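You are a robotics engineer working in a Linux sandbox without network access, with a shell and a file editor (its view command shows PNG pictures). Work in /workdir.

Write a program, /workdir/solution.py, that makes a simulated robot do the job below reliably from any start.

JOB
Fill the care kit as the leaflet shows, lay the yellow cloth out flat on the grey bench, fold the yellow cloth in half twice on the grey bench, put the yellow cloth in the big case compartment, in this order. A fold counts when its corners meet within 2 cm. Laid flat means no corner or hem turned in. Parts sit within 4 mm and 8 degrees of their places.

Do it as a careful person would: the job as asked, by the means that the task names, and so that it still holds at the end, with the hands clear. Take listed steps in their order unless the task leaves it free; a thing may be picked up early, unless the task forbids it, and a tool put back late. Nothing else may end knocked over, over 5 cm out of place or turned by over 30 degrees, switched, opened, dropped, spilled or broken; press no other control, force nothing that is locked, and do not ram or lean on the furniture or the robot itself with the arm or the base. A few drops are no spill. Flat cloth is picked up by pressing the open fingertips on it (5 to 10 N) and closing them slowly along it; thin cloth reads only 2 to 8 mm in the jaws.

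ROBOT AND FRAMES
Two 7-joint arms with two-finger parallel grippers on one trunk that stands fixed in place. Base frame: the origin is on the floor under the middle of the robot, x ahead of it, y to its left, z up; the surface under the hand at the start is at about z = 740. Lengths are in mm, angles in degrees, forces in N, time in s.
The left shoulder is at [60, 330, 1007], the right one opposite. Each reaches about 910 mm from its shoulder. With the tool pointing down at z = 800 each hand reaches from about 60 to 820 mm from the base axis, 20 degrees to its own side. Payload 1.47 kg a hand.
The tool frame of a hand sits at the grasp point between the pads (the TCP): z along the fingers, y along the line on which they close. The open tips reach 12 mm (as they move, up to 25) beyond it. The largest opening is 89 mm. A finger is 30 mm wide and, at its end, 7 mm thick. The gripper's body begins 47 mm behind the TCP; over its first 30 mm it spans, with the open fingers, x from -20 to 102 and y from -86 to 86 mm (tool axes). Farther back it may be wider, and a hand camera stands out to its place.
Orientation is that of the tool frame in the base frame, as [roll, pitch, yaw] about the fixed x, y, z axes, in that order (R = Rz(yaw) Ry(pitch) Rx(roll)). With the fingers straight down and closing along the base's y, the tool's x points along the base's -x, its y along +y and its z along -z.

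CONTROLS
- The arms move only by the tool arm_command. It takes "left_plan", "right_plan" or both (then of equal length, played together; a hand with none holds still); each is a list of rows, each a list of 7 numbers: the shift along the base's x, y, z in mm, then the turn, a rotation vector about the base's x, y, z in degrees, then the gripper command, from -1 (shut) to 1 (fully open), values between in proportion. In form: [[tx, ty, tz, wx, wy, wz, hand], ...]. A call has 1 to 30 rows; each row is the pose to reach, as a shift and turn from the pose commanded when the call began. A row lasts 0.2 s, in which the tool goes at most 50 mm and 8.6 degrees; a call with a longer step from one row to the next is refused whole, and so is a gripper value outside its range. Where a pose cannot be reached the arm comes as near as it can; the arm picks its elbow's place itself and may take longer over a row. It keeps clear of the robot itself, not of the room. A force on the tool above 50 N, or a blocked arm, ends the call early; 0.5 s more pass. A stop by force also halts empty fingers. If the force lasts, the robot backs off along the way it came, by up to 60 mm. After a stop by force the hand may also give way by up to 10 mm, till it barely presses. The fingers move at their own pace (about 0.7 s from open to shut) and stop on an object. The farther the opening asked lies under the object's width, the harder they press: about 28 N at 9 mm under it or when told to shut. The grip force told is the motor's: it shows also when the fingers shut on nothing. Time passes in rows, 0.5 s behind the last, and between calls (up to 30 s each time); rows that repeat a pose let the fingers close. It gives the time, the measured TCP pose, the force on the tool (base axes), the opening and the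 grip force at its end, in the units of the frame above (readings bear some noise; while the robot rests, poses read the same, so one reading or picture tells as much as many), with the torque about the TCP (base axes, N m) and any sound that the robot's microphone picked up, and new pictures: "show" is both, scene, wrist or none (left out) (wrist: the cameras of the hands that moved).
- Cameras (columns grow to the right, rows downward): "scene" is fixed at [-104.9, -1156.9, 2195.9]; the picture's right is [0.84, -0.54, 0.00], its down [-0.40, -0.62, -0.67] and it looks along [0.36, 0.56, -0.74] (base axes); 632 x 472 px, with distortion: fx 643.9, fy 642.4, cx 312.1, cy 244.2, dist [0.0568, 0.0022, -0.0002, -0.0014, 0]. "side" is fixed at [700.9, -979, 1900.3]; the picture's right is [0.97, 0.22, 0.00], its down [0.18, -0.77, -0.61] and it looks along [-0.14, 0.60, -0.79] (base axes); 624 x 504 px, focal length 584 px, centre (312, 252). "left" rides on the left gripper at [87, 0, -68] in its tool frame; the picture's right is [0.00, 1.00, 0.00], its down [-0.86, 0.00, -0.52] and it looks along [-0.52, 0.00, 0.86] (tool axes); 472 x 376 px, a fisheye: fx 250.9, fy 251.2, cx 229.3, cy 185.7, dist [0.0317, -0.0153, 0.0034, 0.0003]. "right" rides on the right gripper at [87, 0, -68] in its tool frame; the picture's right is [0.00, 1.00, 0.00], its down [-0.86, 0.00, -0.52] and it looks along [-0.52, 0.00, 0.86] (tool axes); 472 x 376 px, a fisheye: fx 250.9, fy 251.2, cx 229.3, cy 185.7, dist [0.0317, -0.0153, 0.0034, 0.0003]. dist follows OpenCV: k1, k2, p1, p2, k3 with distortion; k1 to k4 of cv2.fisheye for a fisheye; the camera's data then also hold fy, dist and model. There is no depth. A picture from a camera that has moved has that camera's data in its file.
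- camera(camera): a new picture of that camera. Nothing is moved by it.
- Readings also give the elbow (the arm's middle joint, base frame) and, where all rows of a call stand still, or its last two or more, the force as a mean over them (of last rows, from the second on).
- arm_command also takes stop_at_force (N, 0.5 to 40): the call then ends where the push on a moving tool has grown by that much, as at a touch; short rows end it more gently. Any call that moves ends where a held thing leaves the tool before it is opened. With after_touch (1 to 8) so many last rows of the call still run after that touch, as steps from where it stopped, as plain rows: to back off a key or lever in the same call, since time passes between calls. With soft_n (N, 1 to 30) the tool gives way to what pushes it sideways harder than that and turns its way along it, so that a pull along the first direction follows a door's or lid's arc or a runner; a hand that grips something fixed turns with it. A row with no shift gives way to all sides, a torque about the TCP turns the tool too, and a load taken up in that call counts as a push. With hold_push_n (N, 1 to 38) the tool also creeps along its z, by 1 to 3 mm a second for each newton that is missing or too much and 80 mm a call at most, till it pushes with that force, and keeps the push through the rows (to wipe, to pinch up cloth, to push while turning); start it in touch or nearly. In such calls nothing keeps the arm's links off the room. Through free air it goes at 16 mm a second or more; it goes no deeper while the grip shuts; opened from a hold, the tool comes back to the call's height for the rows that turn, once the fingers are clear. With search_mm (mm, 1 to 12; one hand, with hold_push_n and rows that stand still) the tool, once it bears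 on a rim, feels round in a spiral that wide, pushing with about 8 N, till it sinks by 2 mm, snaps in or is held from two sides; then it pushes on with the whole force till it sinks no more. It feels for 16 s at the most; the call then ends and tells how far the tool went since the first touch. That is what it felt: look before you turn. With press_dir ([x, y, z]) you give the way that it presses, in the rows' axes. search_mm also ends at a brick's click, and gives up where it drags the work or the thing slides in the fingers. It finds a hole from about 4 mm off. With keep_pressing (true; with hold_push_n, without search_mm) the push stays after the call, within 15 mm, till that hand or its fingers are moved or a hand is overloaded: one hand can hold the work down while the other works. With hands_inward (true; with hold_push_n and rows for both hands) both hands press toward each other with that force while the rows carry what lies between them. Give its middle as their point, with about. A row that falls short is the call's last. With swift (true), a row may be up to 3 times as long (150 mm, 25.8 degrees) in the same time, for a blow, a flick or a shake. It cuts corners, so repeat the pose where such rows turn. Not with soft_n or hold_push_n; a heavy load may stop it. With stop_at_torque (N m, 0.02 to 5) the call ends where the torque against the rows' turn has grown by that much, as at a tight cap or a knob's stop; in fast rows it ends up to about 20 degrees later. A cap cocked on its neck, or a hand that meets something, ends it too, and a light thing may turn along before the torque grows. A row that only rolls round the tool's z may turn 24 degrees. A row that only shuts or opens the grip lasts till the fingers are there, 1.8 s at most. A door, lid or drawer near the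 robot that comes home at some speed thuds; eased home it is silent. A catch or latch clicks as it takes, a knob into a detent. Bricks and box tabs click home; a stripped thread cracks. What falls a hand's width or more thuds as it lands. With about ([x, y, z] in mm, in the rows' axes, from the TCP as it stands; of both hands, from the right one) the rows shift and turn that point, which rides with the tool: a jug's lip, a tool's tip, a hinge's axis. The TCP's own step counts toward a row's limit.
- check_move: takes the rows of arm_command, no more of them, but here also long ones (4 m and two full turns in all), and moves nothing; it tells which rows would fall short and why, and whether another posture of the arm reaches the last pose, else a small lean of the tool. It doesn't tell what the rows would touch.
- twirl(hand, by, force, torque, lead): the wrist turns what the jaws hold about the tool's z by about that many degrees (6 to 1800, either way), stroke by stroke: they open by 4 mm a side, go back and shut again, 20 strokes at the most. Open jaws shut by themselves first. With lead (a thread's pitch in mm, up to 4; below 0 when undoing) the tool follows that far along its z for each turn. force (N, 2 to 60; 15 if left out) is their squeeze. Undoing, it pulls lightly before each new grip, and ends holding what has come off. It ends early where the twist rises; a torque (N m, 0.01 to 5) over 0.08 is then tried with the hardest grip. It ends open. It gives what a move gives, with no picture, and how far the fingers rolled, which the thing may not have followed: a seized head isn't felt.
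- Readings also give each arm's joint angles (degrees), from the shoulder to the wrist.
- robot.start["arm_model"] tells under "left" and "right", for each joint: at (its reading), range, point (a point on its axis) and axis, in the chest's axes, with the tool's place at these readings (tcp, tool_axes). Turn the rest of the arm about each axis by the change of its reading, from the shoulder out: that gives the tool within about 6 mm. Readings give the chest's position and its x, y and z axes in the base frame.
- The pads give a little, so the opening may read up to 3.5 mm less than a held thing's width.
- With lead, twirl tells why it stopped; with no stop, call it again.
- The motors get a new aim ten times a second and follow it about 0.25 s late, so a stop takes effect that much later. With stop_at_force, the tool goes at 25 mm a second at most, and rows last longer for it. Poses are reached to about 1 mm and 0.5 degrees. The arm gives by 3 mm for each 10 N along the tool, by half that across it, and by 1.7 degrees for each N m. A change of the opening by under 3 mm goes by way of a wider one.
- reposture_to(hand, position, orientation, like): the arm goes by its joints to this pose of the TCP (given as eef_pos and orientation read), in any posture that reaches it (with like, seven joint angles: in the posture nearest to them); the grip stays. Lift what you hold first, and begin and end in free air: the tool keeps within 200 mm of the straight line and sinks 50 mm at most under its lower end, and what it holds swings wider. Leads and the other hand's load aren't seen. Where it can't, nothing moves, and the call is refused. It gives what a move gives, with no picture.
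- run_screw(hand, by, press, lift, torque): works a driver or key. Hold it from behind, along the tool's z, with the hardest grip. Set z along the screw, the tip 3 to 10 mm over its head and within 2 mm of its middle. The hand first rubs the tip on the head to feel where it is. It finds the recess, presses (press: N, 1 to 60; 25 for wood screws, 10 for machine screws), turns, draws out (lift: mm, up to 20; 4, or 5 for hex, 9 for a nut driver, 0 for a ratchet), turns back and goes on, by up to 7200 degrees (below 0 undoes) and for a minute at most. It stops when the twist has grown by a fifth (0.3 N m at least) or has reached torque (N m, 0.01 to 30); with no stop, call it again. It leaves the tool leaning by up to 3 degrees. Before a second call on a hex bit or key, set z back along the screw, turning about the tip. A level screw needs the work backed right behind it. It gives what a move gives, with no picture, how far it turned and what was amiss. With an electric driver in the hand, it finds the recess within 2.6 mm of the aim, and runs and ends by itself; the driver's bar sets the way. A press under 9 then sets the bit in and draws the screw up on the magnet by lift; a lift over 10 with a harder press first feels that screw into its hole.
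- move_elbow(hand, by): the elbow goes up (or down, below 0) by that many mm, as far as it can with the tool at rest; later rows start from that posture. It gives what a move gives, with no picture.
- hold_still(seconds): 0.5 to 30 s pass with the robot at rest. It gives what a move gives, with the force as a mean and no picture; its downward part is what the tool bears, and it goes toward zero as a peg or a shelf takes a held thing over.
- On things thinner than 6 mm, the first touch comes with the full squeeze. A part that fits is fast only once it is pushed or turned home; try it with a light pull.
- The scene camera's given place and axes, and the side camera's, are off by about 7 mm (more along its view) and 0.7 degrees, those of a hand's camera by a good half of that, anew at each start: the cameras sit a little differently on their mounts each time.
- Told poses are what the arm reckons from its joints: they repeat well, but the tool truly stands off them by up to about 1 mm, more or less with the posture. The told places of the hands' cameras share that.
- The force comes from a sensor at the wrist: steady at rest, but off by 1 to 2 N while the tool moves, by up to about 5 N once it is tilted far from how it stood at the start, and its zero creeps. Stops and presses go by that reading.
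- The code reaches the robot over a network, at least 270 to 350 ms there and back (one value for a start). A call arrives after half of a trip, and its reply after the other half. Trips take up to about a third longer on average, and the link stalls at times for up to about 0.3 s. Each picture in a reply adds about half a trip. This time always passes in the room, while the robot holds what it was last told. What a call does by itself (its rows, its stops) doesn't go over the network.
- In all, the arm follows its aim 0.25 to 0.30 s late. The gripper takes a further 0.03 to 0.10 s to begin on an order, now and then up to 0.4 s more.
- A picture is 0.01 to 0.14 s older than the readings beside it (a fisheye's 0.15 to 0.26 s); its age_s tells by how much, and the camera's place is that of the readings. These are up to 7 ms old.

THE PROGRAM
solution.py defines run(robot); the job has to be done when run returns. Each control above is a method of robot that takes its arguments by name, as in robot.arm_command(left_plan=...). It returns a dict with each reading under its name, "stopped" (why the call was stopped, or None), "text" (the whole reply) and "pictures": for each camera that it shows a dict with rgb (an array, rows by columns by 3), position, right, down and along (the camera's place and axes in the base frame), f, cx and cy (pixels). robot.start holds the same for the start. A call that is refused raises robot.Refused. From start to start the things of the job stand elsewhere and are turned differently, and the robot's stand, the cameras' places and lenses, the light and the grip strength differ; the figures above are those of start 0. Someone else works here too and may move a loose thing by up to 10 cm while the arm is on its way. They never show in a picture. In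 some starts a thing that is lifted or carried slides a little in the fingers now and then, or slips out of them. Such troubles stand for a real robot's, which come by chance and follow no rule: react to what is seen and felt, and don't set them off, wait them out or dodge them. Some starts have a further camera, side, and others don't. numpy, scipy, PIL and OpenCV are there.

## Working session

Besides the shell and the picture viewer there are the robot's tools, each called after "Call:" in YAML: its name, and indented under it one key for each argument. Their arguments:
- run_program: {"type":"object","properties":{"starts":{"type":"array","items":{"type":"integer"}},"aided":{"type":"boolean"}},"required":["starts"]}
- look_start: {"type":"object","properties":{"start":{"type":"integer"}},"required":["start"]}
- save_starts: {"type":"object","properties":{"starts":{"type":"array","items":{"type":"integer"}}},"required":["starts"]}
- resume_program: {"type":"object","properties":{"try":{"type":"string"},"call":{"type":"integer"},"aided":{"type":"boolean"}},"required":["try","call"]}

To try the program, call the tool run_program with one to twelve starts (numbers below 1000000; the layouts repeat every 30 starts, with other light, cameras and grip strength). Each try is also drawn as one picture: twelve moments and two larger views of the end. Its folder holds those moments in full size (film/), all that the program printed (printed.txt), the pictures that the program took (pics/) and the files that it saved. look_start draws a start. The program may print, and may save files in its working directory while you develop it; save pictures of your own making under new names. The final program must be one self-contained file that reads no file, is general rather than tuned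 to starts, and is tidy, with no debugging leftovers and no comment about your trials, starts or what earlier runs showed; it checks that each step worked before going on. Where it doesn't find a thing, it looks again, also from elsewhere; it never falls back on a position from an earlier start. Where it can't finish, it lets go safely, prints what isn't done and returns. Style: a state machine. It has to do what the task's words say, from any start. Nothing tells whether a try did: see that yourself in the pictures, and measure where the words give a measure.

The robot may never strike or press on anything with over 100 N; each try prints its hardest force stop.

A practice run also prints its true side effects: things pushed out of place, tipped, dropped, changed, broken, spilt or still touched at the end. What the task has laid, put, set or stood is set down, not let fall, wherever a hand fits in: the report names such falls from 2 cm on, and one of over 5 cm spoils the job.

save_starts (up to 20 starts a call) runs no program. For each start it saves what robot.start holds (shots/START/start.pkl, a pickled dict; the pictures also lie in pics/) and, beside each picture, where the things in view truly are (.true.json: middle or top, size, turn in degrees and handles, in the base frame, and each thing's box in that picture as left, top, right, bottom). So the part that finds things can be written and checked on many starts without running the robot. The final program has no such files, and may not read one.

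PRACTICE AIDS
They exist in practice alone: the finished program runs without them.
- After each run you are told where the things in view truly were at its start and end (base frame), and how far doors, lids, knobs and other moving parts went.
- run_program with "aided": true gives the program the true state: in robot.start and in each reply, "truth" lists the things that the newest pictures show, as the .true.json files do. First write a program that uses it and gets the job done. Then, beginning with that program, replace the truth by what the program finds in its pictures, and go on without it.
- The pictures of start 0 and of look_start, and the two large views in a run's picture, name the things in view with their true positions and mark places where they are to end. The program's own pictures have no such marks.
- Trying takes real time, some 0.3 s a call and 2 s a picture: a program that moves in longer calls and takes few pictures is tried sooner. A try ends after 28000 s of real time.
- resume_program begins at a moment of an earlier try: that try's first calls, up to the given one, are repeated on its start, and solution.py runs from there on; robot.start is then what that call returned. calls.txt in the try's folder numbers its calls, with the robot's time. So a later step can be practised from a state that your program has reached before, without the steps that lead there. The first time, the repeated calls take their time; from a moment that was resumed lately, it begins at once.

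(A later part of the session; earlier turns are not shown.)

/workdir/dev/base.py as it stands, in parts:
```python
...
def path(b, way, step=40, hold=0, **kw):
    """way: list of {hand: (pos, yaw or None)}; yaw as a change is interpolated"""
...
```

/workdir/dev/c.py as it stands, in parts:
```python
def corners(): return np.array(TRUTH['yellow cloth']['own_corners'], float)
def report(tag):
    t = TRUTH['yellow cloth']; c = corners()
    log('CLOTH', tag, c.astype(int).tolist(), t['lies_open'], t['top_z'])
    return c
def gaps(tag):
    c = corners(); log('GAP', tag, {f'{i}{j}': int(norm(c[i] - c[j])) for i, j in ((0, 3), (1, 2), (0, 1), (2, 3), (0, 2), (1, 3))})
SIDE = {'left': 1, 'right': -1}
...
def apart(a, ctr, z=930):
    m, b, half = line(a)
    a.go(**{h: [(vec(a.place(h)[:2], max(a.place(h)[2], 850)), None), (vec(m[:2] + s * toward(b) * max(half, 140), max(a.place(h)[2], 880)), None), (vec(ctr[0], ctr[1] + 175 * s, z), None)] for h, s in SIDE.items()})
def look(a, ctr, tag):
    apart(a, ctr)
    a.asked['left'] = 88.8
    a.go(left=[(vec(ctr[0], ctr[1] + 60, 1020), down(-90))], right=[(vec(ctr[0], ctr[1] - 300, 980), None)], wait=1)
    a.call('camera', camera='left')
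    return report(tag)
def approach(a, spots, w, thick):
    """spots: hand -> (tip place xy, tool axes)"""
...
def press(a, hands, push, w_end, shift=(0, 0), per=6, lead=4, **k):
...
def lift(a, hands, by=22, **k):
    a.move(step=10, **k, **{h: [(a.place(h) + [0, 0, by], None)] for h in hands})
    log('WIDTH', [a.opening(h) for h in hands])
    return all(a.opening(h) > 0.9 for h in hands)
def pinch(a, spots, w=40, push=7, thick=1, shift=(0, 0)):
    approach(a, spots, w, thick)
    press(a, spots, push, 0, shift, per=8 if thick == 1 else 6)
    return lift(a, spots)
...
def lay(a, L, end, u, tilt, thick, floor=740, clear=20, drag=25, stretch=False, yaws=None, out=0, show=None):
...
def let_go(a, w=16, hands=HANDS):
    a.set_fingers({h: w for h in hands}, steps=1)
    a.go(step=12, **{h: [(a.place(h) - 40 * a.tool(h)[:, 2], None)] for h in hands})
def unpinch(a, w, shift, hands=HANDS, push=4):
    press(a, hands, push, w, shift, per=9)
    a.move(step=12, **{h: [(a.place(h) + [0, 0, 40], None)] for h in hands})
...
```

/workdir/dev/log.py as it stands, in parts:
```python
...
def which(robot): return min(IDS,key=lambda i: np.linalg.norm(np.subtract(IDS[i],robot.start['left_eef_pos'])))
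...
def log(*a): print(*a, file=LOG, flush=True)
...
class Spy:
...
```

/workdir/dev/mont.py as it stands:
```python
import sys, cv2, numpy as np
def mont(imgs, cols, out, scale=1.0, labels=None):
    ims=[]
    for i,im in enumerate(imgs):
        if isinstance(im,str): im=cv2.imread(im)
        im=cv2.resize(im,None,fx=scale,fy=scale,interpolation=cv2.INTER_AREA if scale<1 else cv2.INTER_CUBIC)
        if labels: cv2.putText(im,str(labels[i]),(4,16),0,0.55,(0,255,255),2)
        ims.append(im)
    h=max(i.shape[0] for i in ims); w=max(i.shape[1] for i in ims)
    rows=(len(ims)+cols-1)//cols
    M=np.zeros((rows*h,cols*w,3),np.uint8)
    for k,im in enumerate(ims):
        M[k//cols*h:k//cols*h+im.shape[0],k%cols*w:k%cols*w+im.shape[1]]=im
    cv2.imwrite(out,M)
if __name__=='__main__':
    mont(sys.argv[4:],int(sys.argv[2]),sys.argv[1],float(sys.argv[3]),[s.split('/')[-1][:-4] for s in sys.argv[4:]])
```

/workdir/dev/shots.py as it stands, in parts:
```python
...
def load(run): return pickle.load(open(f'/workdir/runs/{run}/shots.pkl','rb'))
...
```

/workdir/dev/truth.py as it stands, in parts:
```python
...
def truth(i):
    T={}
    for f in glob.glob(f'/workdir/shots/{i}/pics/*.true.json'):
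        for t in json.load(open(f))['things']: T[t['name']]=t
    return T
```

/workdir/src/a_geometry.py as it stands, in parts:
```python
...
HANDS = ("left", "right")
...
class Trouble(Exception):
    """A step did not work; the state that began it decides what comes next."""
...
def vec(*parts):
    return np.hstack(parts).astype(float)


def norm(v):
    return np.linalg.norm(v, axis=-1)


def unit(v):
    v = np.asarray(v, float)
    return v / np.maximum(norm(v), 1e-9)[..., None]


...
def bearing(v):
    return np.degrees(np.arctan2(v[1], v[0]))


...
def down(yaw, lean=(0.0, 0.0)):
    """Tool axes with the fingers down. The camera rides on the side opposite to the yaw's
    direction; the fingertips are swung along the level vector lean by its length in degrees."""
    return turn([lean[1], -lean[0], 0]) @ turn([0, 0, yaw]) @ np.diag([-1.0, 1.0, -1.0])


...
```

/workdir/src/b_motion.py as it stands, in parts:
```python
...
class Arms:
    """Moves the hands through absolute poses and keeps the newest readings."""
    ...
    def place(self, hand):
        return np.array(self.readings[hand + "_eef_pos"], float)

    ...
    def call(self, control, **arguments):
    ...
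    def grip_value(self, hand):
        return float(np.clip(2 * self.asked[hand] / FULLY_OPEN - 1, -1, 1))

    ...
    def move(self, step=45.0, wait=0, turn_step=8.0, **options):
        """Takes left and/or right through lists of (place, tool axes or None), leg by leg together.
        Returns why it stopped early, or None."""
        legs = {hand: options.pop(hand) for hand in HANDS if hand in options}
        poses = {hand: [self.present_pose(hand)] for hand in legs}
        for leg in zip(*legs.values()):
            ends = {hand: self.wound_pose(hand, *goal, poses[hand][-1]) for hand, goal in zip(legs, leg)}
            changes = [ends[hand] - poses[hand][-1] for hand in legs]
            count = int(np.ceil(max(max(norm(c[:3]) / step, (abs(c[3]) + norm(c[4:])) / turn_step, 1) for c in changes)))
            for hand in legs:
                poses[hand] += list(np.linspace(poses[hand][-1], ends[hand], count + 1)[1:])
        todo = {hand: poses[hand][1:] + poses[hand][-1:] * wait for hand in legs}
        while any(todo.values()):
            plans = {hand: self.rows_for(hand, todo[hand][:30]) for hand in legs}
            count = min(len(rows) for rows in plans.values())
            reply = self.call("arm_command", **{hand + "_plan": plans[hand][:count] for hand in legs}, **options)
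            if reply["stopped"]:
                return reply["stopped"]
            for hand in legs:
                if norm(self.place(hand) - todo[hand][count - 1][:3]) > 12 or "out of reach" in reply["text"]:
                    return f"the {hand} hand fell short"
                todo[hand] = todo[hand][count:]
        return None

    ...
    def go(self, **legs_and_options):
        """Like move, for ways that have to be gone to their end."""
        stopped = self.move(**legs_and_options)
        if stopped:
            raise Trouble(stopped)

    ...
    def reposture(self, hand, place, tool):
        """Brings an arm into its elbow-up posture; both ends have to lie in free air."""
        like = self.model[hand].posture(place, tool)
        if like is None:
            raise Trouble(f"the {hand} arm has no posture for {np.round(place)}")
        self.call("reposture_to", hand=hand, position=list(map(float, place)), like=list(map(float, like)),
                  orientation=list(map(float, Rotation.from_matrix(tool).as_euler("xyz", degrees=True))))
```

```bash
cd /workdir; cat dev/log.py dev/c.py dev/e13.py; cat mk
```

```text
IDS={0: [390.2, 37.1, 1080.1], 1: [446.7, 120.7, 1045.0], 2: [458.3, 64.5, 1003.2], 3: [436.1, 154.7, 1043.3], 4: [375.2, 111.3, 1082.3], 5: [443.9, 130.0, 1006.1], 6: [385.0, 71.3, 1082.6], 7: [427.5, 177.1, 1065.0], 8: [465.5, 258.7, 1006.6], 9: [376.8, 105.6, 1073.5], 10: [409.2, 216.1, 1054.6], 11: [409.6, 215.2, 1024.5], 12: [413.9, 205.7, 1073.8], 13: [453.0, 95.2, 1008.0], 14: [381.1, 91.6, 1056.9], 15: [445.9, 123.8, 1014.9], 16: [388.1, 52.9, 1072.0], 17: [447.7, 117.7, 1051.4], 18: [422.3, 190.7, 1086.5], 19: [415.1, 205.7, 1058.5], 20: [479.5, 235.7, 1010.5], 21: [437.2, 151.9, 1048.4], 22: [362.3, 147.7, 1094.4], 23: [375.9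, 107.7, 1091.6], 24: [469.9, 138.4, 1002.6], 25: [416.9, 200.3, 1069.5], 26: [429.4, 174.6, 1070.9], 27: [390.4, 31.1, 1095.3], 28: [365.9, 139.4, 1097.1], 29: [451.9, 99.5, 1050.6]}

import pickle, builtins
def which(robot): return min(IDS,key=lambda i: np.linalg.norm(np.subtract(IDS[i],robot.start['left_eef_pos'])))
LOG = open('log.txt', 'w'); TRUTH = {}; SHOTS = []
def log(*a): print(*a, file=LOG, flush=True)
def note(rep):
    for t in rep.get('truth') or []: TRUTH[t['name']] = t
    for name, p in (rep.get('pictures') or {}).items():
        SHOTS.append(dict(name=name, pic=p, truth=rep.get('truth'), readings={k: v for k, v in (rep if 'left_eef_pos' in rep else LAST[0]).items() if k not in ('pictures', 'truth')}))
LAST = [None]
class Spy:
    def __init__(s, robot):
        s._r = robot; s.start = robot.start; s.Refused = robot.Refused; s.n = 0; LAST[0] = robot.start; note(robot.start)
    def __getattr__(s, name):
        def f(**k):
            t = time.time(); s.n += 1
            try: rep = getattr(s._r, name)(**k)
            except s.Refused as e:
                log('  #', s.n, name, 'REFUSED', e); raise
            note(rep)
            hs = [h for h in HANDS if h + '_plan' in k or k.get('hand') == h]
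            if 'left_eef_pos' in rep: LAST[0] = rep
            extra = [l for l in rep['text'].split('\n') if 'reach' in l or 'sound' in l or 'heard' in l or 'short' in l]
            log(f"  #{s.n} [{rep.get('clock')} r{time.time()-t:.0f}] {name[:7]}", k.get('camera', ''), f'shot{len(SHOTS)-1}' if rep.get('pictures') else '', *[f"{h[0].upper()} {rep[h+'_eef_pos']} y{yaw_and_lean(Rotation.from_euler('xyz', rep[h+'_orientation'], degrees=True).as_matrix())[0]:.0f} j7 {rep[h+'_joint angles'][6]:.0f} w{rep[h+'_width']} F{rep[h+'_force']}" for h in hs if h + '_eef_pos' in rep], (rep['stopped'] or '')[:75], *extra)
            return rep
        return f
def dump(): pickle.dump(SHOTS, open('shots.pkl', 'wb'))
def ticket(name):
    import os
    for n in range(100):
        try: os.mkdir(f'/tmp/ticket_{name}_{n}'); return n
        except FileExistsError: pass

def corners(): return np.array(TRUTH['yellow cloth']['own_corners'], float)
def report(tag):
    t = TRUTH['yellow cloth']; c = corners()
    log('CLOTH', tag, c.astype(int).tolist(), t['lies_open'], t['top_z'])
    return c
def gaps(tag):
    c = corners(); log('GAP', tag, {f'{i}{j}': int(norm(c[i] - c[j])) for i, j in ((0, 3), (1, 2), (0, 1), (2, 3), (0, 2), (1, 3))})
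SIDE = {'left': 1, 'right': -1}
def line(a):
    d = (a.place('left') - a.place('right'))[:2]
    return (a.place('left') + a.place('right')) / 2, bearing(d), norm(d) / 2
def apart(a, ctr, z=930):
    m, b, half = line(a)
    a.go(**{h: [(vec(a.place(h)[:2], max(a.place(h)[2], 850)), None), (vec(m[:2] + s * toward(b) * max(half, 140), max(a.place(h)[2], 880)), None), (vec(ctr[0], ctr[1] + 175 * s, z), None)] for h, s in SIDE.items()})
def look(a, ctr, tag):
    apart(a, ctr)
    a.asked['left'] = 88.8
    a.go(left=[(vec(ctr[0], ctr[1] + 60, 1020), down(-90))], right=[(vec(ctr[0], ctr[1] - 300, 980), None)], wait=1)
    a.call('camera', camera='left')
    return report(tag)
def approach(a, spots, w, thick):
    """spots: hand -> (tip place xy, tool axes)"""
    for h in spots: a.asked[h] = w
    m = np.mean([p for p, R in spots.values()], axis=0)
    if len(spots) == 2:
        a.go(**{h: [(vec(m[0], m[1] + 175 * SIDE[h], 900), None), (vec(m[0], m[1] + 175 * SIDE[h], 900), R), (vec(m + unit(p - m) * max(130, norm(p - m)), 880), None)] for h, (p, R) in spots.items()})
    tcp = {h: vec(p, 740 + thick + 1.5) - R[:, 2] * tip_reach(w) for h, (p, R) in spots.items()}
    a.go(**{h: [(tcp[h] + [0, 0, 80], R), (tcp[h] + [0, 0, 22], None)] for h, (p, R) in spots.items()})
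    a.go(step=11, **{h: [(tcp[h], None)] for h in spots})
def press(a, hands, push, w_end, shift=(0, 0), per=6, lead=4, **k):
    plans = {}
    for h in hands:
        w0 = a.asked[h] if a.asked[h] > 0 else a.opening(h); n = max(1, int(abs(w_end - w0) / per))
        d = shift[h] if isinstance(shift, dict) else shift
        plans[h + '_plan'] = [[0] * 6 + [a.grip_value(h)]] * lead + [[float(d[0] * f), float(d[1] * f), 0, 0, 0, 0, 2 * (w0 + (w_end - w0) * f) / 88.8 - 1] for f in [*np.arange(1, n + 1) / n, 1]]
        a.asked[h] = w_end
    n = max(map(len, plans.values()))
    a.call('arm_command', hold_push_n=push, **{h: p + p[-1:] * (n - len(p)) for h, p in plans.items()}, **k)
def lift(a, hands, by=22, **k):
    a.move(step=10, **k, **{h: [(a.place(h) + [0, 0, by], None)] for h in hands})
    log('WIDTH', [a.opening(h) for h in hands])
    return all(a.opening(h) > 0.9 for h in hands)
def pinch(a, spots, w=40, push=7, thick=1, shift=(0, 0)):
    approach(a, spots, w, thick)
    press(a, spots, push, 0, shift, per=8 if thick == 1 else 6)
    return lift(a, spots)
def carry(a, way, half, b, yaws, out=0, **k):
    """way: list of (middle of the fingertips, lean vector)"""
    legs = {}
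    for h, s in SIDE.items():
        legs[h] = []
        for m, lean in way:
            R = down(yaws[h], vec(lean) - s * toward(b) * (out if h == 'left' else 0))
            legs[h].append((vec(m) + vec(toward(b), 0) * half * s - 25 * R[:, 2], R))
    a.go(**legs, **k)
def lay(a, L, end, u, tilt, thick, floor=740, clear=20, drag=25, stretch=False, yaws=None, out=0, show=None):
    m, b, half = line(a); b2 = b + wrap(bearing(u) + 90 - b, 180)
    yaws = yaws or {h: yaw_and_lean(a.tool(h))[0] + b2 - b for h in HANDS}
    top = floor + L; s = end - u * (L + drag); z = (0, 0)
    a.go(step=25, **{h: [(vec(a.place(h)[:2], top + 25 + clear if L < 200 else 880), None)] for h in HANDS})
    if stretch: half = min(half, 115)
    carry(a, [(vec(s - u * 15, top + clear), z)], half, b2, yaws, step=30, wait=2, out=out, **({'show': show} if show else {}))
    if stretch:
        a.move(step=4, stop_at_force=1.5, **{h: [(a.place(h) + vec(toward(b2), 0) * sd * (165 - half), None)] for h, sd in SIDE.items()})
        half = line(a)[2] - 3; log('SPAN', 2 * half)
    carry(a, [(vec(s - u * 15, top + 8), z), (vec(s, top - 12), z), (vec(s + u * (L - 25), floor + 25), -u * tilt * 0.8), (vec(end, floor + 2 + 1.5 * thick + tilt / 12), -u * tilt)], half, b2, yaws, step=18 if L < 200 else 28, wait=1, out=out)
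def let_go(a, w=16, hands=HANDS):
    a.set_fingers({h: w for h in hands}, steps=1)
    a.go(step=12, **{h: [(a.place(h) - 40 * a.tool(h)[:, 2], None)] for h in hands})
def unpinch(a, w, shift, hands=HANDS, push=4):
    press(a, hands, push, w, shift, per=9)
    a.move(step=12, **{h: [(a.place(h) + [0, 0, 40], None)] for h in hands})
def run(robot):
    try: work(robot)
    except Trouble as t: log('TROUBLE', t)
    finally: dump()
STARTS = [1, 3, 4, 5, 7, 12, 14, 17, 19, 20, 21, 25]
def corner_spot(c, k, inset=24):
    d = unit(c[k][:2] - np.array(TRUTH['yellow cloth']['centre'][:2]))
    return c[k][:2] - inset * d, bearing(d)
def work(robot):
    a = Arms(Spy(robot)); me = which(robot); idx = STARTS.index(me)
    cx, cy = TRUTH['care kit case']['centre'][:2]
    X, Y = cx + 45, cy + 410; ex, ey = vec(1, 0), vec(0, 1)
    a.reposture('right', vec(cx + 60, cy + 50, 1000), down(-60))
    c = corners()
    for attempt in range(3):
        p, y = corner_spot(c, 3)
        if pinch(a, {'left': (p, down(y))}):
            goal = p + np.clip(vec(X + 40, Y - 60) - p, [-100, -260], [50, -70])
            a.go(step=25, left=[(vec(goal, 775), None), (vec(goal, 768), None)])
            let_go(a, 30, ['left']); c = look(a, (X + 60, Y + 60), 'fetched'); break
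        let_go(a, 30, ['left']); c = look(a, (X + 60, Y + 60), 'missed')
    for attempt in range(3):
        pl, yl = corner_spot(c, 2); pr, yr = corner_spot(c, 3)
        if pinch(a, {'left': (pl, down(yl + 180)), 'right': (pr, down(yr + 180))}): break
        a.go(**{h: [(vec(a.place(h)[:2], 769), None)] for h in HANDS}); let_go(a, 30); c = look(a, (X + 60, Y + 60), 'missed')
    lay(a, 280, vec(X + 130, Y), ex, 0, 1, stretch=True, yaws={'left': 225, 'right': 135})
    unpinch(a, 40, (0, 0))
    c = look(a, (X, Y), 'flat1')
    for attempt in range(2):
        if TRUTH['yellow cloth']['lies_open'] > 0.96: break
        v = unit(c[2] - c[3])[:2]; u = vec(v[1], -v[0]); b = bearing(v); w = 36
        if pinch(a, {'left': (c[2, :2] - 18 * v - (8 + w / 2) * u, down(b + 180)), 'right': (c[3, :2] + 18 * v - (8 + w / 2) * u, down(b))}, w=w):
            lay(a, 268, vec(X + 112, Y), ex, 0, 1, stretch=True)
        else: a.go(**{h: [(vec(a.place(h)[:2], 768), None)] for h in HANDS})
        unpinch(a, w + 4, ex * (w / 2 + 4))
        c = look(a, (X, Y), 'flat2')
    if TRUTH['yellow cloth']['lies_open'] < 0.88: raise Trouble('not flat')
    c = c[:, :2]; v = unit(c[1] + c[2] - c[0] - c[3]); b = bearing(v)
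    pinch(a, {'left': ((c[1] + c[2]) / 2 - 18 * v, down(b + 180)), 'right': ((c[0] + c[3]) / 2 + 18 * v, down(b))})
    lay(a, 140, vec(X + 60, Y), ex, 25, 1); let_go(a)
    c = look(a, (X, Y), 'fold1'); gaps('fold1')
    w, push, pre = [(44, 3, 0), (48, 5, 0), (52, 3, 0), (56, 3, 0), (56, 6, 0), (40, 4, 14)][idx % 6]; log('VARIANT', w, push, pre)
    c = c[:, :2]; v = unit(c[1] + c[2] - c[0] - c[3]); n = vec(v[1], -v[0]); e = c.mean(0); b = bearing(n)
    spots = {'left': (e + n * 142, down(b + 180)), 'right': (e + n * 16, down(b))}
    if pre:
        approach(a, spots, 72, 2); press(a, HANDS, 4, 72 - pre); lift(a, HANDS, 25); a.set_fingers({h: w for h in HANDS})
        a.go(step=11, **{h: [(vec(a.place(h)[:2], 740 + tip_reach(w) + 3.5), None)] for h in HANDS})
        press(a, HANDS, push, 0); lift(a, HANDS)
    else: pinch(a, spots, w, push, 2)
    lay(a, 143, e + n * 79 + v * 65, v, 25, 2, show='wrist'); report('hang2'); let_go(a, 20)
    c = look(a, (X, Y), 'fold2'); gaps('fold2')
    d, lean = [(22, 5), (32, 5), (42, 5), (30, 0)][idx % 4]; w = d + 14; log('VARIANT carry', d, lean)
    k = c[:, :2].mean(0) + n * (153 - d + w / 2)
    pinch(a, {'left': (k + v * 141, down(b + 270, -n * lean)), 'right': (k + v * 15, down(b + 90, -n * lean))}, w, 5, 4, shift=-n * w / 2)
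    lay(a, 156 - d, vec(cx + 78 - d, cy + 63), ex, 20, 4, floor=757, clear=45, drag=10, out=10 if cx > 400 else 0, show='wrist'); report('hang3'); let_go(a, 24)
    apart(a, (cx, cy + 130)); a.go(right=[(vec(cx, cy + 23, 950), None)], show='wrist'); report('case'); gaps('case')
#!/bin/sh
cat src/a_*.py src/b_*.py dev/log.py dev/c.py dev/$1.py > solution.py
```

```bash
cd /workdir; for s in 1 3 5 25; do echo == $s; tail -n 12 runs/021_start$s/log.txt | cut -c1-330; done; cat dev/shots.py dev/camu.py dev/trail.py dev/truth.py
```

```text
== 1
VARIANT 44 3 0
  #89 [253.9 r6] arm_com   L [506.5, 294.3, 900.0] y-144 j7 41 w44.0 F[0.2, 0.1, 0.6] R [507.1, -56.1, 900.0] y-105 j7 -47 w44.0 F[0.1, -0.5, -0.6] 
  #90 [259.6 r6] arm_com   L [635.6, 122.1, 881.1] y-178 j7 19 w44.0 F[0.3, -0.2, 0.3] R [374.9, 114.4, 880.2] y2 j7 -122 w44.0 F[0.0, -0.2, -0.1] 
  #91 [262.8 r3] arm_com   L [568.5, 121.1, 788.7] y-178 j7 53 w44.0 F[0.3, -0.1, 0.1] R [443.4, 117.3, 788.7] y2 j7 -125 w44.0 F[-0.3, -0.1, -0.6] 
  #92 [264.1 r2] arm_com   L [569.2, 119.5, 767.6] y-178 j7 54 w44.0 F[-0.1, -0.4, 0.5] R [443.6, 116.6, 768.2] y2 j7 -124 w44.0 F[-0.2, -0.2, -0.1] 
  #93 [273.4 r32] arm_com   L [568.9, 119.7, 766.5] y-178 j7 54 w2.4 F[-0.2, 0.0, 3.1] R [443.3, 116.4, 766.6] y1 j7 -124 w2.0 F[0.8, 0.6, 2.2] 
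  #94 [274.9 r7] arm_com   L [568.6, 119.6, 787.8] y-178 j7 53 w2.4 F[0.1, -0.3, 0.2] R [442.6, 116.1, 787.0] y1 j7 -124 w2.0 F[0.0, -0.1, -0.5] 
WIDTH [2.4, 2.0]
  #95 [277.0 r9] arm_com   L [568.5, 120.0, 928.0] y-178 j7 51 w2.4 F[0.1, -0.4, -0.1] R [443.2, 115.9, 927.9] y1 j7 -127 w2.0 F[0.2, -0.2, -0.7] 
  #96 [279.1 r12] arm_com  shot12 L [573.1, 2.0, 927.8] y-178 j7 58 w2.4 F[0.2, -0.4, 0.2] R [446.0, -0.8, 928.6] y1 j7 -139 w2.0 F[0.1, -0.1, -0.5] 
  #97 [284.5 r26] arm_com   L [566.5, 196.4, 770.4] y-178 j7 50 w2.4 F[0.3, -0.7, 1.0] R [440.8, 182.3, 772.7] y2 j7 -121 w2.0 F[-0.1, -0.1, -0.4]  right hand out of reach, approached as far as the arm can: row 17 (row 17: the arm is stretched; short by 11.0 mm and 1.0 degrees)
TROUBLE the left hand fell short
== 3
VARIANT 48 5 0
  #77 [207.5 r6] arm_com   L [404.4, 334.0, 899.5] y-143 j7 45 w47.9 F[0.1, 0.1, -0.1] R [404.6, -15.6, 899.9] y-109 j7 -35 w47.9 F[0.3, 0.4, 0.3] 
  #78 [213.2 r7] arm_com   L [534.2, 160.7, 880.7] y-179 j7 16 w47.9 F[0.3, 0.3, -0.1] R [274.6, 158.6, 878.9] y0 j7 -111 w47.9 F[0.3, 0.2, 0.3] 
  #79 [216.6 r4] arm_com   L [466.4, 159.9, 789.2] y-180 j7 56 w47.9 F[0.2, 0.1, -0.1] R [340.7, 158.9, 789.5] y0 j7 -116 w47.9 F[0.1, 0.5, 0.4] 
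  #80 [218.9 r6] arm_com   L [467.0, 158.8, 765.7] y-180 j7 58 w47.9 F[0.3, 0.4, 0.3] R [340.9, 158.9, 766.2] y1 j7 -116 w47.9 F[0.3, 0.3, 0.3] 
  #81 [223.2 r21] arm_com   L [467.7, 159.2, 765.7] y-180 j7 58 w0.0 F[-0.8, 1.3, 5.0] R [342.1, 160.2, 766.5] y0 j7 -115 w2.0 F[0.5, 0.5, 5.8] 
  #82 [224.8 r7] arm_com   L [467.0, 159.4, 784.8] y-180 j7 56 w0.0 F[-0.1, 0.7, -0.1] R [341.6, 158.7, 784.9] y0 j7 -116 w2.0 F[0.5, 0.1, 0.3] 
WIDTH [0.0, 2.0]
  #83 [226.8 r10] arm_com   L [466.7, 159.2, 927.8] y-180 j7 52 w0.0 F[-0.1, -0.1, -0.4] R [341.3, 158.8, 928.2] y0 j7 -117 w2.0 F[0.5, 0.1, 0.0] 
  #84 [228.9 r11] arm_com  shot11 L [467.8, 42.0, 928.3] y-180 j7 60 w0.0 F[0.0, 0.2, -0.1] R [342.0, 41.0, 927.9] y0 j7 -128 w2.0 F[0.4, 0.1, 0.2] 
  #85 [234.5 r29] arm_com   L [466.2, 235.2, 769.6] y-180 j7 50 w0.0 F[0.1, 0.2, 0.1] R [340.1, 229.9, 771.4] y0 j7 -112 w2.0 F[1.0, 0.3, 1.7]  right hand out of reach, approached as far as the arm can: row 17 (row 17: the arm is stretched; short by 5.0 mm and 0.0 degrees)
TROUBLE the left hand fell short
== 5
VARIANT 56 3 0
  #66 [175.2 r6] arm_com   L [434.5, 334.5, 900.5] y-144 j7 37 w56.2 F[-0.5, 0.3, 0.2] R [434.0, -14.8, 899.9] y-109 j7 -38 w56.2 F[-0.5, -0.2, -0.3] 
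  #67 [180.9 r7] arm_com   L [563.0, 161.0, 879.7] y180 j7 18 w56.2 F[-0.3, 0.4, 0.4] R [303.3, 160.8, 880.2] y-0 j7 -114 w56.2 F[-0.2, 0.2, 0.1] 
  #68 [183.9 r4] arm_com   L [495.9, 158.9, 788.2] y179 j7 57 w56.2 F[-0.6, 0.1, 0.5] R [371.3, 160.1, 788.4] y-0 j7 -118 w56.2 F[0.0, 0.0, 0.2] 
  #69 [185.4 r3] arm_com   L [497.0, 159.8, 764.9] y180 j7 59 w56.2 F[-0.5, 0.3, 0.3] R [370.5, 160.0, 765.1] y-0 j7 -118 w56.2 F[-0.4, 0.2, 0.5] 
  #70 [202.2 r74] arm_com   L [496.7, 159.7, 764.4] y179 j7 58 w0.0 F[-0.7, 0.9, 3.1] R [370.4, 160.4, 768.7] y-0 j7 -118 w4.3 F[-0.3, -0.2, 3.1] 
  #71 [204.5 r13] arm_com   L [496.9, 158.5, 785.1] y179 j7 57 w0.0 F[-0.7, 0.4, 0.4] R [370.4, 160.1, 789.4] y-0 j7 -118 w4.0 F[-0.1, 0.1, -0.1] 
WIDTH [0.0, 4.0]
  #72 [206.6 r11] arm_com   L [497.3, 159.3, 927.9] y179 j7 50 w0.0 F[-0.4, 0.4, 0.3] R [370.2, 159.3, 928.8] y-0 j7 -120 w4.0 F[-0.2, 0.3, -0.2] 
  #73 [208.6 r13] arm_com  shot10 L [496.1, 41.1, 927.8] y-180 j7 60 w0.0 F[-0.6, 0.3, 0.5] R [369.6, 42.9, 927.3] y-0 j7 -129 w4.0 F[-0.1, 0.2, -0.4] 
  #74 [213.8 r30] arm_com   L [497.3, 235.3, 769.7] y180 j7 47 w0.0 F[-0.6, 0.5, 1.0] R [370.2, 221.0, 775.0] y1 j7 -115 w4.0 F[0.0, 0.4, 0.7]  right hand out of reach, approached as far as the arm can: row 17 (row 17: the arm is stretched; short by 16.0 mm and 1.0 degrees)
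TROUBLE the left hand fell short
== 25
  #72 [188.1 r3] arm_com   L [451.6, 155.3, 786.0] y179 j7 57 w40.5 F[0.3, 0.0, 0.0] R [324.9, 156.9, 786.0] y-1 j7 -117 w39.6 F[0.5, -0.3, 0.2] 
  #73 [189.3 r3] arm_com   L [451.5, 154.8, 767.5] y179 j7 59 w40.5 F[0.5, 0.3, 0.3] R [325.2, 156.9, 767.3] y-1 j7 -117 w39.6 F[0.4, -0.2, 0.4] 
  #74 [193.5 r20] arm_com   L [451.4, 155.1, 766.1] y179 j7 59 w2.7 F[-0.7, 0.5, 3.4] R [326.4, 158.1, 767.4] y-1 j7 -117 w2.4 F[1.3, -0.4, 4.7] 
  #75 [195.2 r10] arm_com   L [450.9, 155.5, 787.1] y179 j7 56 w2.7 F[0.3, 0.1, 0.0] R [324.8, 156.6, 786.5] y-1 j7 -117 w2.4 F[0.6, -0.4, 0.2] 
WIDTH [2.7, 2.4]
  #76 [197.2 r13] arm_com   L [451.0, 155.1, 927.9] y179 j7 52 w2.7 F[0.5, 0.1, -0.1] R [324.9, 156.4, 928.0] y-1 j7 -117 w2.4 F[0.7, -0.3, -0.2] 
  #77 [199.3 r16] arm_com  shot10 L [449.9, 38.8, 927.5] y179 j7 60 w2.7 F[-0.3, 0.5, -0.2] R [323.7, 39.8, 928.4] y-1 j7 -125 w2.4 F[0.9, -0.3, 0.3] 
  #78 [204.8 r34] arm_com   L [451.2, 231.8, 769.9] y179 j7 50 w2.7 F[-0.4, 0.7, -0.1] R [325.6, 232.7, 769.9] y-1 j7 -111 w2.4 F[0.9, 0.2, 1.6] 
CLOTH hang2 [[305, 83, 744], [316, 93, 741], [291, 94, 745], [324, 66, 742]] 0.27 764.0
  #79 [206.3 r6] arm_com   L [451.4, 231.5, 769.9] y179 j7 50 w19.5 F[0.0, 0.9, -0.2] R [325.6, 232.7, 769.8] y-1 j7 -111 w19.5 F[0.2, -0.3, 0.2] 
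  #80 [207.3 r5] arm_com   L [451.5, 235.7, 778.9] y179 j7 50 w19.5 F[-0.2, 0.6, -0.1] R [325.2, 232.7, 770.2] y-1 j7 -111 w19.5 F[0.1, -0.7, -0.1]  right hand out of reach, approached as far as the arm can: row 1 (row 1: the arm is stretched; short by 9.0 mm and 0.0 degrees)
TROUBLE the left hand fell short
import pickle,re,sys,cv2,numpy as np
sys.path.insert(0,'/workdir/dev')
from mont import mont
def load(run): return pickle.load(open(f'/workdir/runs/{run}/shots.pkl','rb'))
def tagged(run):
    out=[];last=None
    for l in open(f'/workdir/runs/{run}/log.txt'):
        m=re.search(r'shot(\d+)',l)
        if m: last=int(m.group(1))
        if l.startswith('CLOTH'): out.append((l.split()[1],last))
    return out
def bgr(s): return np.ascontiguousarray(np.asarray(s['pic']['rgb'])[:,:,::-1])
if __name__=='__main__':
    out=sys.argv[1]; ims=[];lab=[]
    cols=int(sys.argv[2]); sc=float(sys.argv[3])
    for a in sys.argv[4:]:
        run,sel=a.split(':'); S=load(run)
        for t in sel.split(','):
            if t.isdigit(): ims.append(bgr(S[int(t)])); lab.append(f'{run[4:]} {t} {S[int(t)]["name"]}')
            else:
                for tag,i in tagged(run):
                    if tag==t or t=='all': ims.append(bgr(S[i])); lab.append(f'{run[4:]} {tag}')
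    mont(ims,cols,out,sc,lab)
import numpy as np, cv2, json
def load(png):
    c=json.load(open(png[:-4]+'.json')); c['rgb']=cv2.imread(png)[:,:,::-1].copy(); return c
def project(c,P):
    P=np.asarray(P,float)-np.asarray(c['position'])
    x,y,z=P@np.asarray(c['right']),P@np.asarray(c['down']),P@np.asarray(c['along'])
    d=c.get('dist',[0]*5)
    if c.get('model')=='fisheye':
        r=np.hypot(x,y)+1e-9; t=np.arctan2(r,z); t2=t*t
        s=t*(1+t2*(d[0]+t2*(d[1]+t2*(d[2]+t2*d[3]))))/r; u,v=x*s,y*s
    else:
        a,b=x/z,y/z; r2=a*a+b*b; k=1+r2*(d[0]+r2*(d[1]+r2*d[4]))
        u=a*k+2*d[2]*a*b+d[3]*(r2+2*a*a); v=b*k+d[2]*(r2+2*b*b)+2*d[3]*a*b
    return np.stack([c['cx']+c['f']*u,c['cy']+c.get('fy',c['f'])*v],-1)
def top(c,ctr,half,z,res=1.0):
    n=int(2*half/res); g=(np.arange(n)-(n-1)/2)*res
    X=ctr[0]-g[:,None]+0*g[None,:]; Y=ctr[1]-g[None,:]+0*g[:,None]
    uv=project(c,np.stack([X,Y,0*X+z],-1)).astype(np.float32)
    im=cv2.remap(c['rgb'],uv[...,0],uv[...,1],cv2.INTER_CUBIC)
    return im[:,:,::-1].copy(), (lambda p:(int(round((ctr[1]-p[1])/res+(n-1)/2)),int(round((ctr[0]-p[0])/res+(n-1)/2))))
import sys; sys.path.insert(0,'/workdir/dev')
from shots import *
for run in sys.argv[1:]:
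    last=None
    for i,s in enumerate(load(run)):
        for t in s['truth'] or []:
            if t['name']=='yellow cloth' and t['own_corners']!=last:
                last=t['own_corners']; r=s['readings']; print(i,np.array(last).astype(int).tolist(),t['lies_open'],t['top_z'],'w',r['left_width'],r['right_width'])
import json,glob,os
def truth(i):
    T={}
    for f in glob.glob(f'/workdir/shots/{i}/pics/*.true.json'):
        for t in json.load(open(f))['things']: T[t['name']]=t
    return T
```

```bash
cd /workdir; python3 dev/shots.py v/a.png 4 0.8 021_start1:flat1,flat2 021_start3:flat1,flat2 021_start4:flat1 021_start5:flat1 021_start7:flat1 021_start12:flat1 021_start17:flat1 021_start19:flat1 021_start20:flat1 021_start21:flat1; grep -h CLOTH runs/021_start{1,3,4,12,19}/log.txt | cut -c1-150
```

```text
CLOTH missed [[452, 201, 741], [540, 260, 741], [669, 381, 741], [611, 175, 741]] 0.27 795.0
CLOTH fetched [[452, 202, 741], [538, 259, 741], [734, 251, 741], [528, 28, 750]] 0.48 792.0
CLOTH missed [[452, 202, 741], [538, 260, 741], [730, 251, 741], [530, 25, 742]] 0.43 792.0
CLOTH flat1 [[338, -57, 741], [350, 256, 741], [641, 258, 751], [626, -37, 750]] 0.89 762.0
CLOTH flat2 [[352, -80, 741], [339, 234, 741], [627, 267, 745], [651, -40, 742]] 0.95 753.0
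CLOTH flat2 [[333, -50, 741], [349, 261, 741], [643, 260, 741], [586, -42, 741]] 0.91 757.0
CLOTH fold1 [[443, -63, 741], [427, 249, 742], [418, 291, 743], [420, -12, 741]] 0.55 757.0
CLOTH fetched [[360, 216, 741], [437, 169, 741], [558, 216, 741], [449, 53, 747]] 0.26 787.0
CLOTH missed [[360, 216, 741], [437, 169, 741], [550, 222, 741], [442, 51, 750]] 0.27 786.0
CLOTH flat1 [[241, -16, 741], [243, 298, 744], [555, 284, 744], [529, -12, 747]] 0.94 765.0
CLOTH flat2 [[234, 0, 741], [233, 311, 746], [502, 315, 741], [488, 10, 741]] 0.89 760.0
CLOTH flat2 [[268, -11, 741], [250, 302, 746], [522, 321, 741], [509, 18, 742]] 0.88 763.0
CLOTH fold1 [[341, -8, 741], [324, 305, 749], [324, 326, 741], [311, 13, 741]] 0.52 756.0
CLOTH fetched [[364, 255, 741], [463, 248, 747], [657, 190, 741], [449, -33, 741]] 0.58 784.0
CLOTH flat1 [[288, -104, 741], [236, 198, 741], [537, 205, 745], [546, -83, 741]] 0.85 772.0
CLOTH flat2 [[242, -114, 741], [234, 200, 741], [486, 211, 741], [539, -83, 741]] 0.89 755.0
CLOTH flat2 [[257, -114, 741], [252, 199, 741], [501, 206, 741], [551, -85, 741]] 0.87 755.0
CLOTH fetched [[393, 327, 741], [502, 291, 741], [699, 252, 741], [456, 74, 750]] 0.43 798.0
CLOTH flat1 [[353, 6, 741], [293, 293, 747], [597, 303, 748], [598, 15, 749]] 0.88 761.0
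CLOTH flat2 [[288, -4, 741], [309, 302, 748], [549, 309, 741], [580, 26, 741]] 0.85 761.0
CLOTH flat2 [[306, -1, 741], [309, 305, 747], [583, 312, 741], [597, 36, 741]] 0.86 768.0
CLOTH fetched [[369, 221, 741], [423, 296, 741], [646, 285, 741], [449, 57, 741]] 0.52 789.0
CLOTH flat1 [[267, 46, 741], [236, 302, 741], [540, 304, 741], [530, 14, 760]] 0.88 768.0
CLOTH flat2 [[244, -12, 741], [242, 302, 741], [495, 304, 741], [519, 11, 754]] 0.84 761.0
CLOTH flat2 [[286, -4, 741], [286, 309, 741], [469, 301, 741], [547, 11, 741]] 0.78 758.0
```

View /workdir/v/a.png

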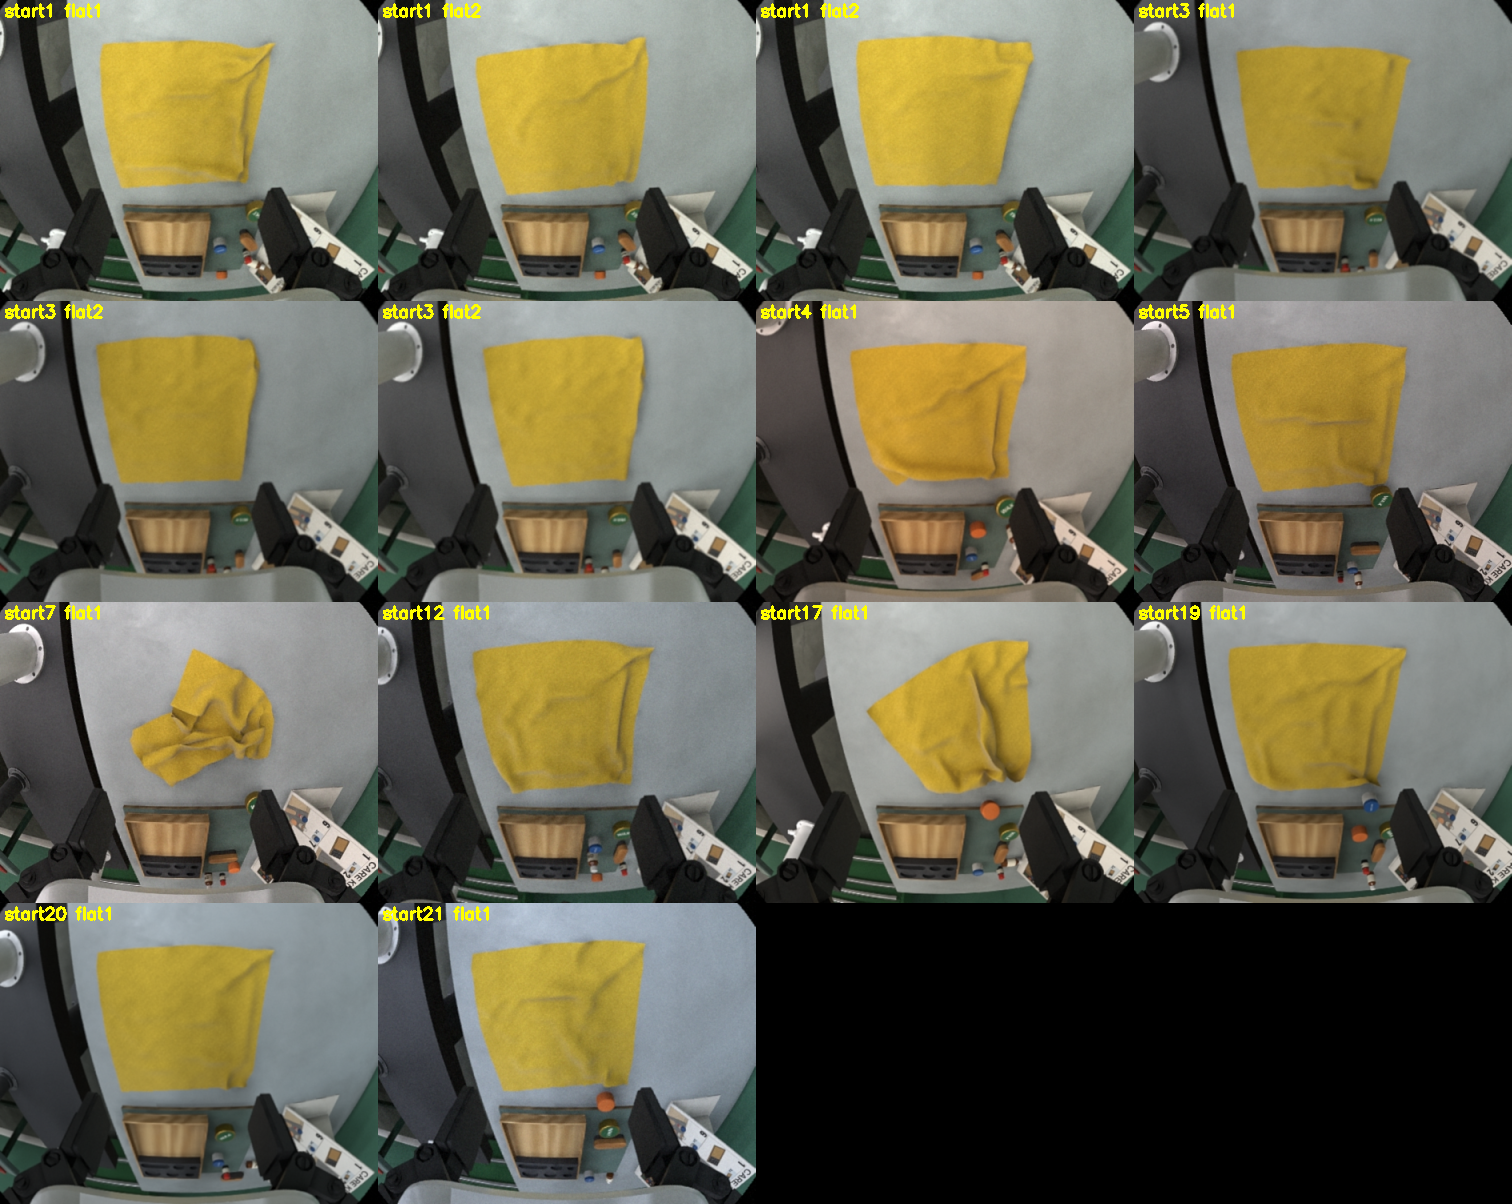

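```bash
cd /workdir; python3 - <<'E'
import sys; sys.path.insert(0,'dev')
from truth import truth
from shots import load
print(truth(3)['yellow cloth'])
S=load('021_start3')
print([t for t in S[6]['truth'] if t['name']=='yellow cloth'])
print(S[6]['pic'].keys())
E
cat > dev/e14.py <<'E'
STARTS = [1, 3, 4, 5, 6, 12, 16, 19, 20, 21, 24, 25]
def corner_spot(c, k, inset=24):
    d = unit(c[k][:2] - np.array(TRUTH['yellow cloth']['centre'][:2]))
    return c[k][:2] - inset * d, bearing(d)
def smooth(a, c, kl, kr, u, extra, variant):
    """drag corners kl, kr along u to where a flat square has them"""
    c = c[:, :2]; others = [k for k in range(4) if k not in (kl, kr)]
    v = vec(0, 1); base = max(c[k] @ u for k in others) + 312 + extra
    base = max(base, max(c[kl] @ u, c[kr] @ u) + 8)
    mid = (c[kl] + c[kr]) @ v / 2
    spots, shift = {}, {}
    for h, k in (('left', kl), ('right', kr)):
        d = unit(u + SIDE[h] * v); shift[h] = u * base + v * (mid + SIDE[h] * 158) - c[k]
        spots[h] = (c[k] - d * (17 if variant == 0 else 25), down(bearing(d) + (180 if u[0] > 0 else 0)))
    w0, w1 = (0, 0) if variant == 0 else (24, 50)
    approach(a, spots, w0, 1)
    n = int(max(norm(s) for s in shift.values()) / 6) + 2
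    plans = {h + '_plan': [[0] * 6 + [a.grip_value(h)]] * 4 + [[float(shift[h][0] * f), float(shift[h][1] * f), 0, 0, 0, 0, 2 * (w0 + (w1 - w0) * f) / 88.8 - 1] for f in [*np.arange(1, min(n, 24) + 1) / min(n, 24), 1]] for h in HANDS}
    for h in HANDS: a.asked[h] = w1
    a.call('arm_command', hold_push_n=3, **plans)
    a.move(step=12, **{h: [(a.place(h) + [0, 0, 40], None)] for h in HANDS})
def work(robot):
    a = Arms(Spy(robot)); me = which(robot); idx = STARTS.index(me)
    cx, cy = TRUTH['care kit case']['centre'][:2]
    X, Y = max(cx + 45, 420), cy + 410; ex, ey = vec(1, 0), vec(0, 1)
    a.reposture('right', vec(cx + 60, cy + 50, 1000), down(-60))
    c = corners()
    for attempt in range(3):
        p, y = corner_spot(c, 3)
        if pinch(a, {'left': (p, down(y))}):
            goal = p + np.clip(vec(X + 40, Y - 60) - p, [-100, -260], [50, -70])
            a.go(step=25, left=[(vec(goal, 775), None), (vec(goal, 768), None)])
            let_go(a, 30, ['left']); c = look(a, (X + 60, Y + 60), 'fetched'); break
        let_go(a, 30, ['left']); c = look(a, (X + 60, Y + 60), 'missed')
    for attempt in range(3):
        pl, yl = corner_spot(c, 2, 20); pr, yr = corner_spot(c, 3, 20)
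        if pinch(a, {'left': (pl, down(yl + 180)), 'right': (pr, down(yr + 180))}, w=34): break
        a.go(**{h: [(vec(a.place(h)[:2], 769), None)] for h in HANDS}); let_go(a, 30); c = look(a, (X + 60, Y + 60), 'missed')
    lay(a, 284, vec(X + 120, Y), ex, 0, 1, stretch=True, yaws={'left': 225, 'right': 135})
    unpinch(a, 50, (0, 0))
    c = look(a, (X, Y), 'flat1')
    if TRUTH['yellow cloth']['lies_open'] < 0.78: raise Trouble('not flat')
    sv = idx // 6; log('VARIANT smooth', sv)
    for attempt in range(2):
        smooth(a, c, 2, 3, ex, 5, sv); c = look(a, (X, Y), 'smoothA')
        if TRUTH['yellow cloth']['lies_open'] > 0.975: break
        smooth(a, c, 1, 0, -ex, 5, sv); c = look(a, (X, Y), 'smoothB')
        if TRUTH['yellow cloth']['lies_open'] > 0.96: break
    c = c[:, :2]; v = unit(c[2] + c[3] - c[0] - c[1]); b = bearing(v)
    pinch(a, {'left': ((c[2] + c[3]) / 2 - 18 * v, down(b + 180)), 'right': ((c[0] + c[1]) / 2 + 18 * v, down(b))})
    lay(a, 140, vec(X, cy + 290), -ey, 25, 1); let_go(a)
    c = look(a, (X, Y - 40), 'fold1'); gaps('fold1')
    w, push, first = [(56, 3, 0), (44, 5, 20), (44, 5, 40), (56, 3, 20), (56, 5, 40), (44, 5, -1)][idx % 6]; log('VARIANT', w, push, first)
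    c = c[:, :2]; v = unit(c[2] + c[3] - c[0] - c[1]); n = vec(v[1], -v[0]); e = c.mean(0); b = bearing(-n)
    spots = {'left': (e + n * 16, down(b + 180)), 'right': (e + n * 142, down(b))}
    if first < 0:
        for along in (140, 80):
            approach(a, {'right': (e + n * along, down(b))}, 56, 2); press(a, ['right'], 5, 26); lift(a, ['right'], 40)
        apart(a, (X, Y - 40))
    if first > 0:
        approach(a, spots, w, 2); press(a, ['right'], push, 0); lift(a, ['right'], first); press(a, ['left'], push, 0)
        lift(a, ['left'], first)
    else: pinch(a, spots, w, push, 2)
    lay(a, 143, e + n * 79 - v * 65, -v, 25, 2, show='wrist'); report('hang2'); let_go(a, 20)
    edge = np.mean([a.place(h)[:2] for h in HANDS], axis=0)
    c = look(a, (X, Y - 40), 'fold2'); gaps('fold2')
    d = [22, 32, 42][idx // 4]; w = d + 16; log('VARIANT carry', d)
    k = c[:, :2].mean(0) - v * (153 - d + w / 2)
    pinch(a, {'left': (k + n * 16, down(b + 180)), 'right': (k + n * 142, down(b))}, w, 5, 4, shift=v * w / 2)
    lay(a, 156 - d * 0.6, vec(cx - 78 + d * 0.6, cy + 63), -ex, 25, 4, floor=757, clear=45, drag=10, out=12 if cx > 400 else 0, show='wrist', lean0=0.7); report('hang3'); let_go(a, 24)
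    apart(a, (cx, cy + 150)); a.go(right=[(vec(cx, cy + 23, 950), None)], show='wrist'); report('case'); gaps('case')
E
python3 - <<'E'
s=open('/workdir/dev/c.py').read()
s=s.replace("yaws=None, out=0, show=None):","yaws=None, out=0, show=None, lean0=0):").replace("z = (0, 0)\n","z = -u * tilt * lean0\n")
open('/workdir/dev/c.py','w').write(s)
s=open('/workdir/src/b_motion.py').read()
s=s.replace('''> 12 or "out of reach" in reply["text"]:''','''> 12 or f"{hand} hand out of reach" in reply["text"]:''')
open('/workdir/src/b_motion.py','w').write(s)
E
./mk e14; python3 -c "import solution"; rm -f log.txt
```

```text
{'name': 'yellow cloth', 'centre': [539.0, 314.0, 758.0], 'corners': [[410.0, 315.0, 771.0], [412.0, 306.0, 742.0], [686.0, 300.0, 752.0], [658.0, 398.0, 741.0]], 'top_z': 798.0, 'own_corners': [[412.0, 306.0, 742.0], [515.0, 314.0, 741.0], [658.0, 398.0, 741.0], [546.0, 247.0, 741.0]], 'lies_open': 0.25, 'box': [275, 91, 365, 238]}
[{'name': 'yellow cloth', 'centre': [393.0, 144.0, 742.0], 'corners': [[243.0, 298.0, 744.0], [241.0, -16.0, 741.0], [529.0, -12.0, 747.0], [555.0, 284.0, 744.0]], 'top_z': 765.0, 'own_corners': [[241.0, -16.0, 741.0], [243.0, 298.0, 744.0], [555.0, 284.0, 744.0], [529.0, -12.0, 747.0]], 'lies_open': 0.94}]
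dict_keys(['position', 'right', 'down', 'along', 'f', 'cx', 'cy', 'fy', 'dist', 'model', 'age_s', 'rgb'])
```

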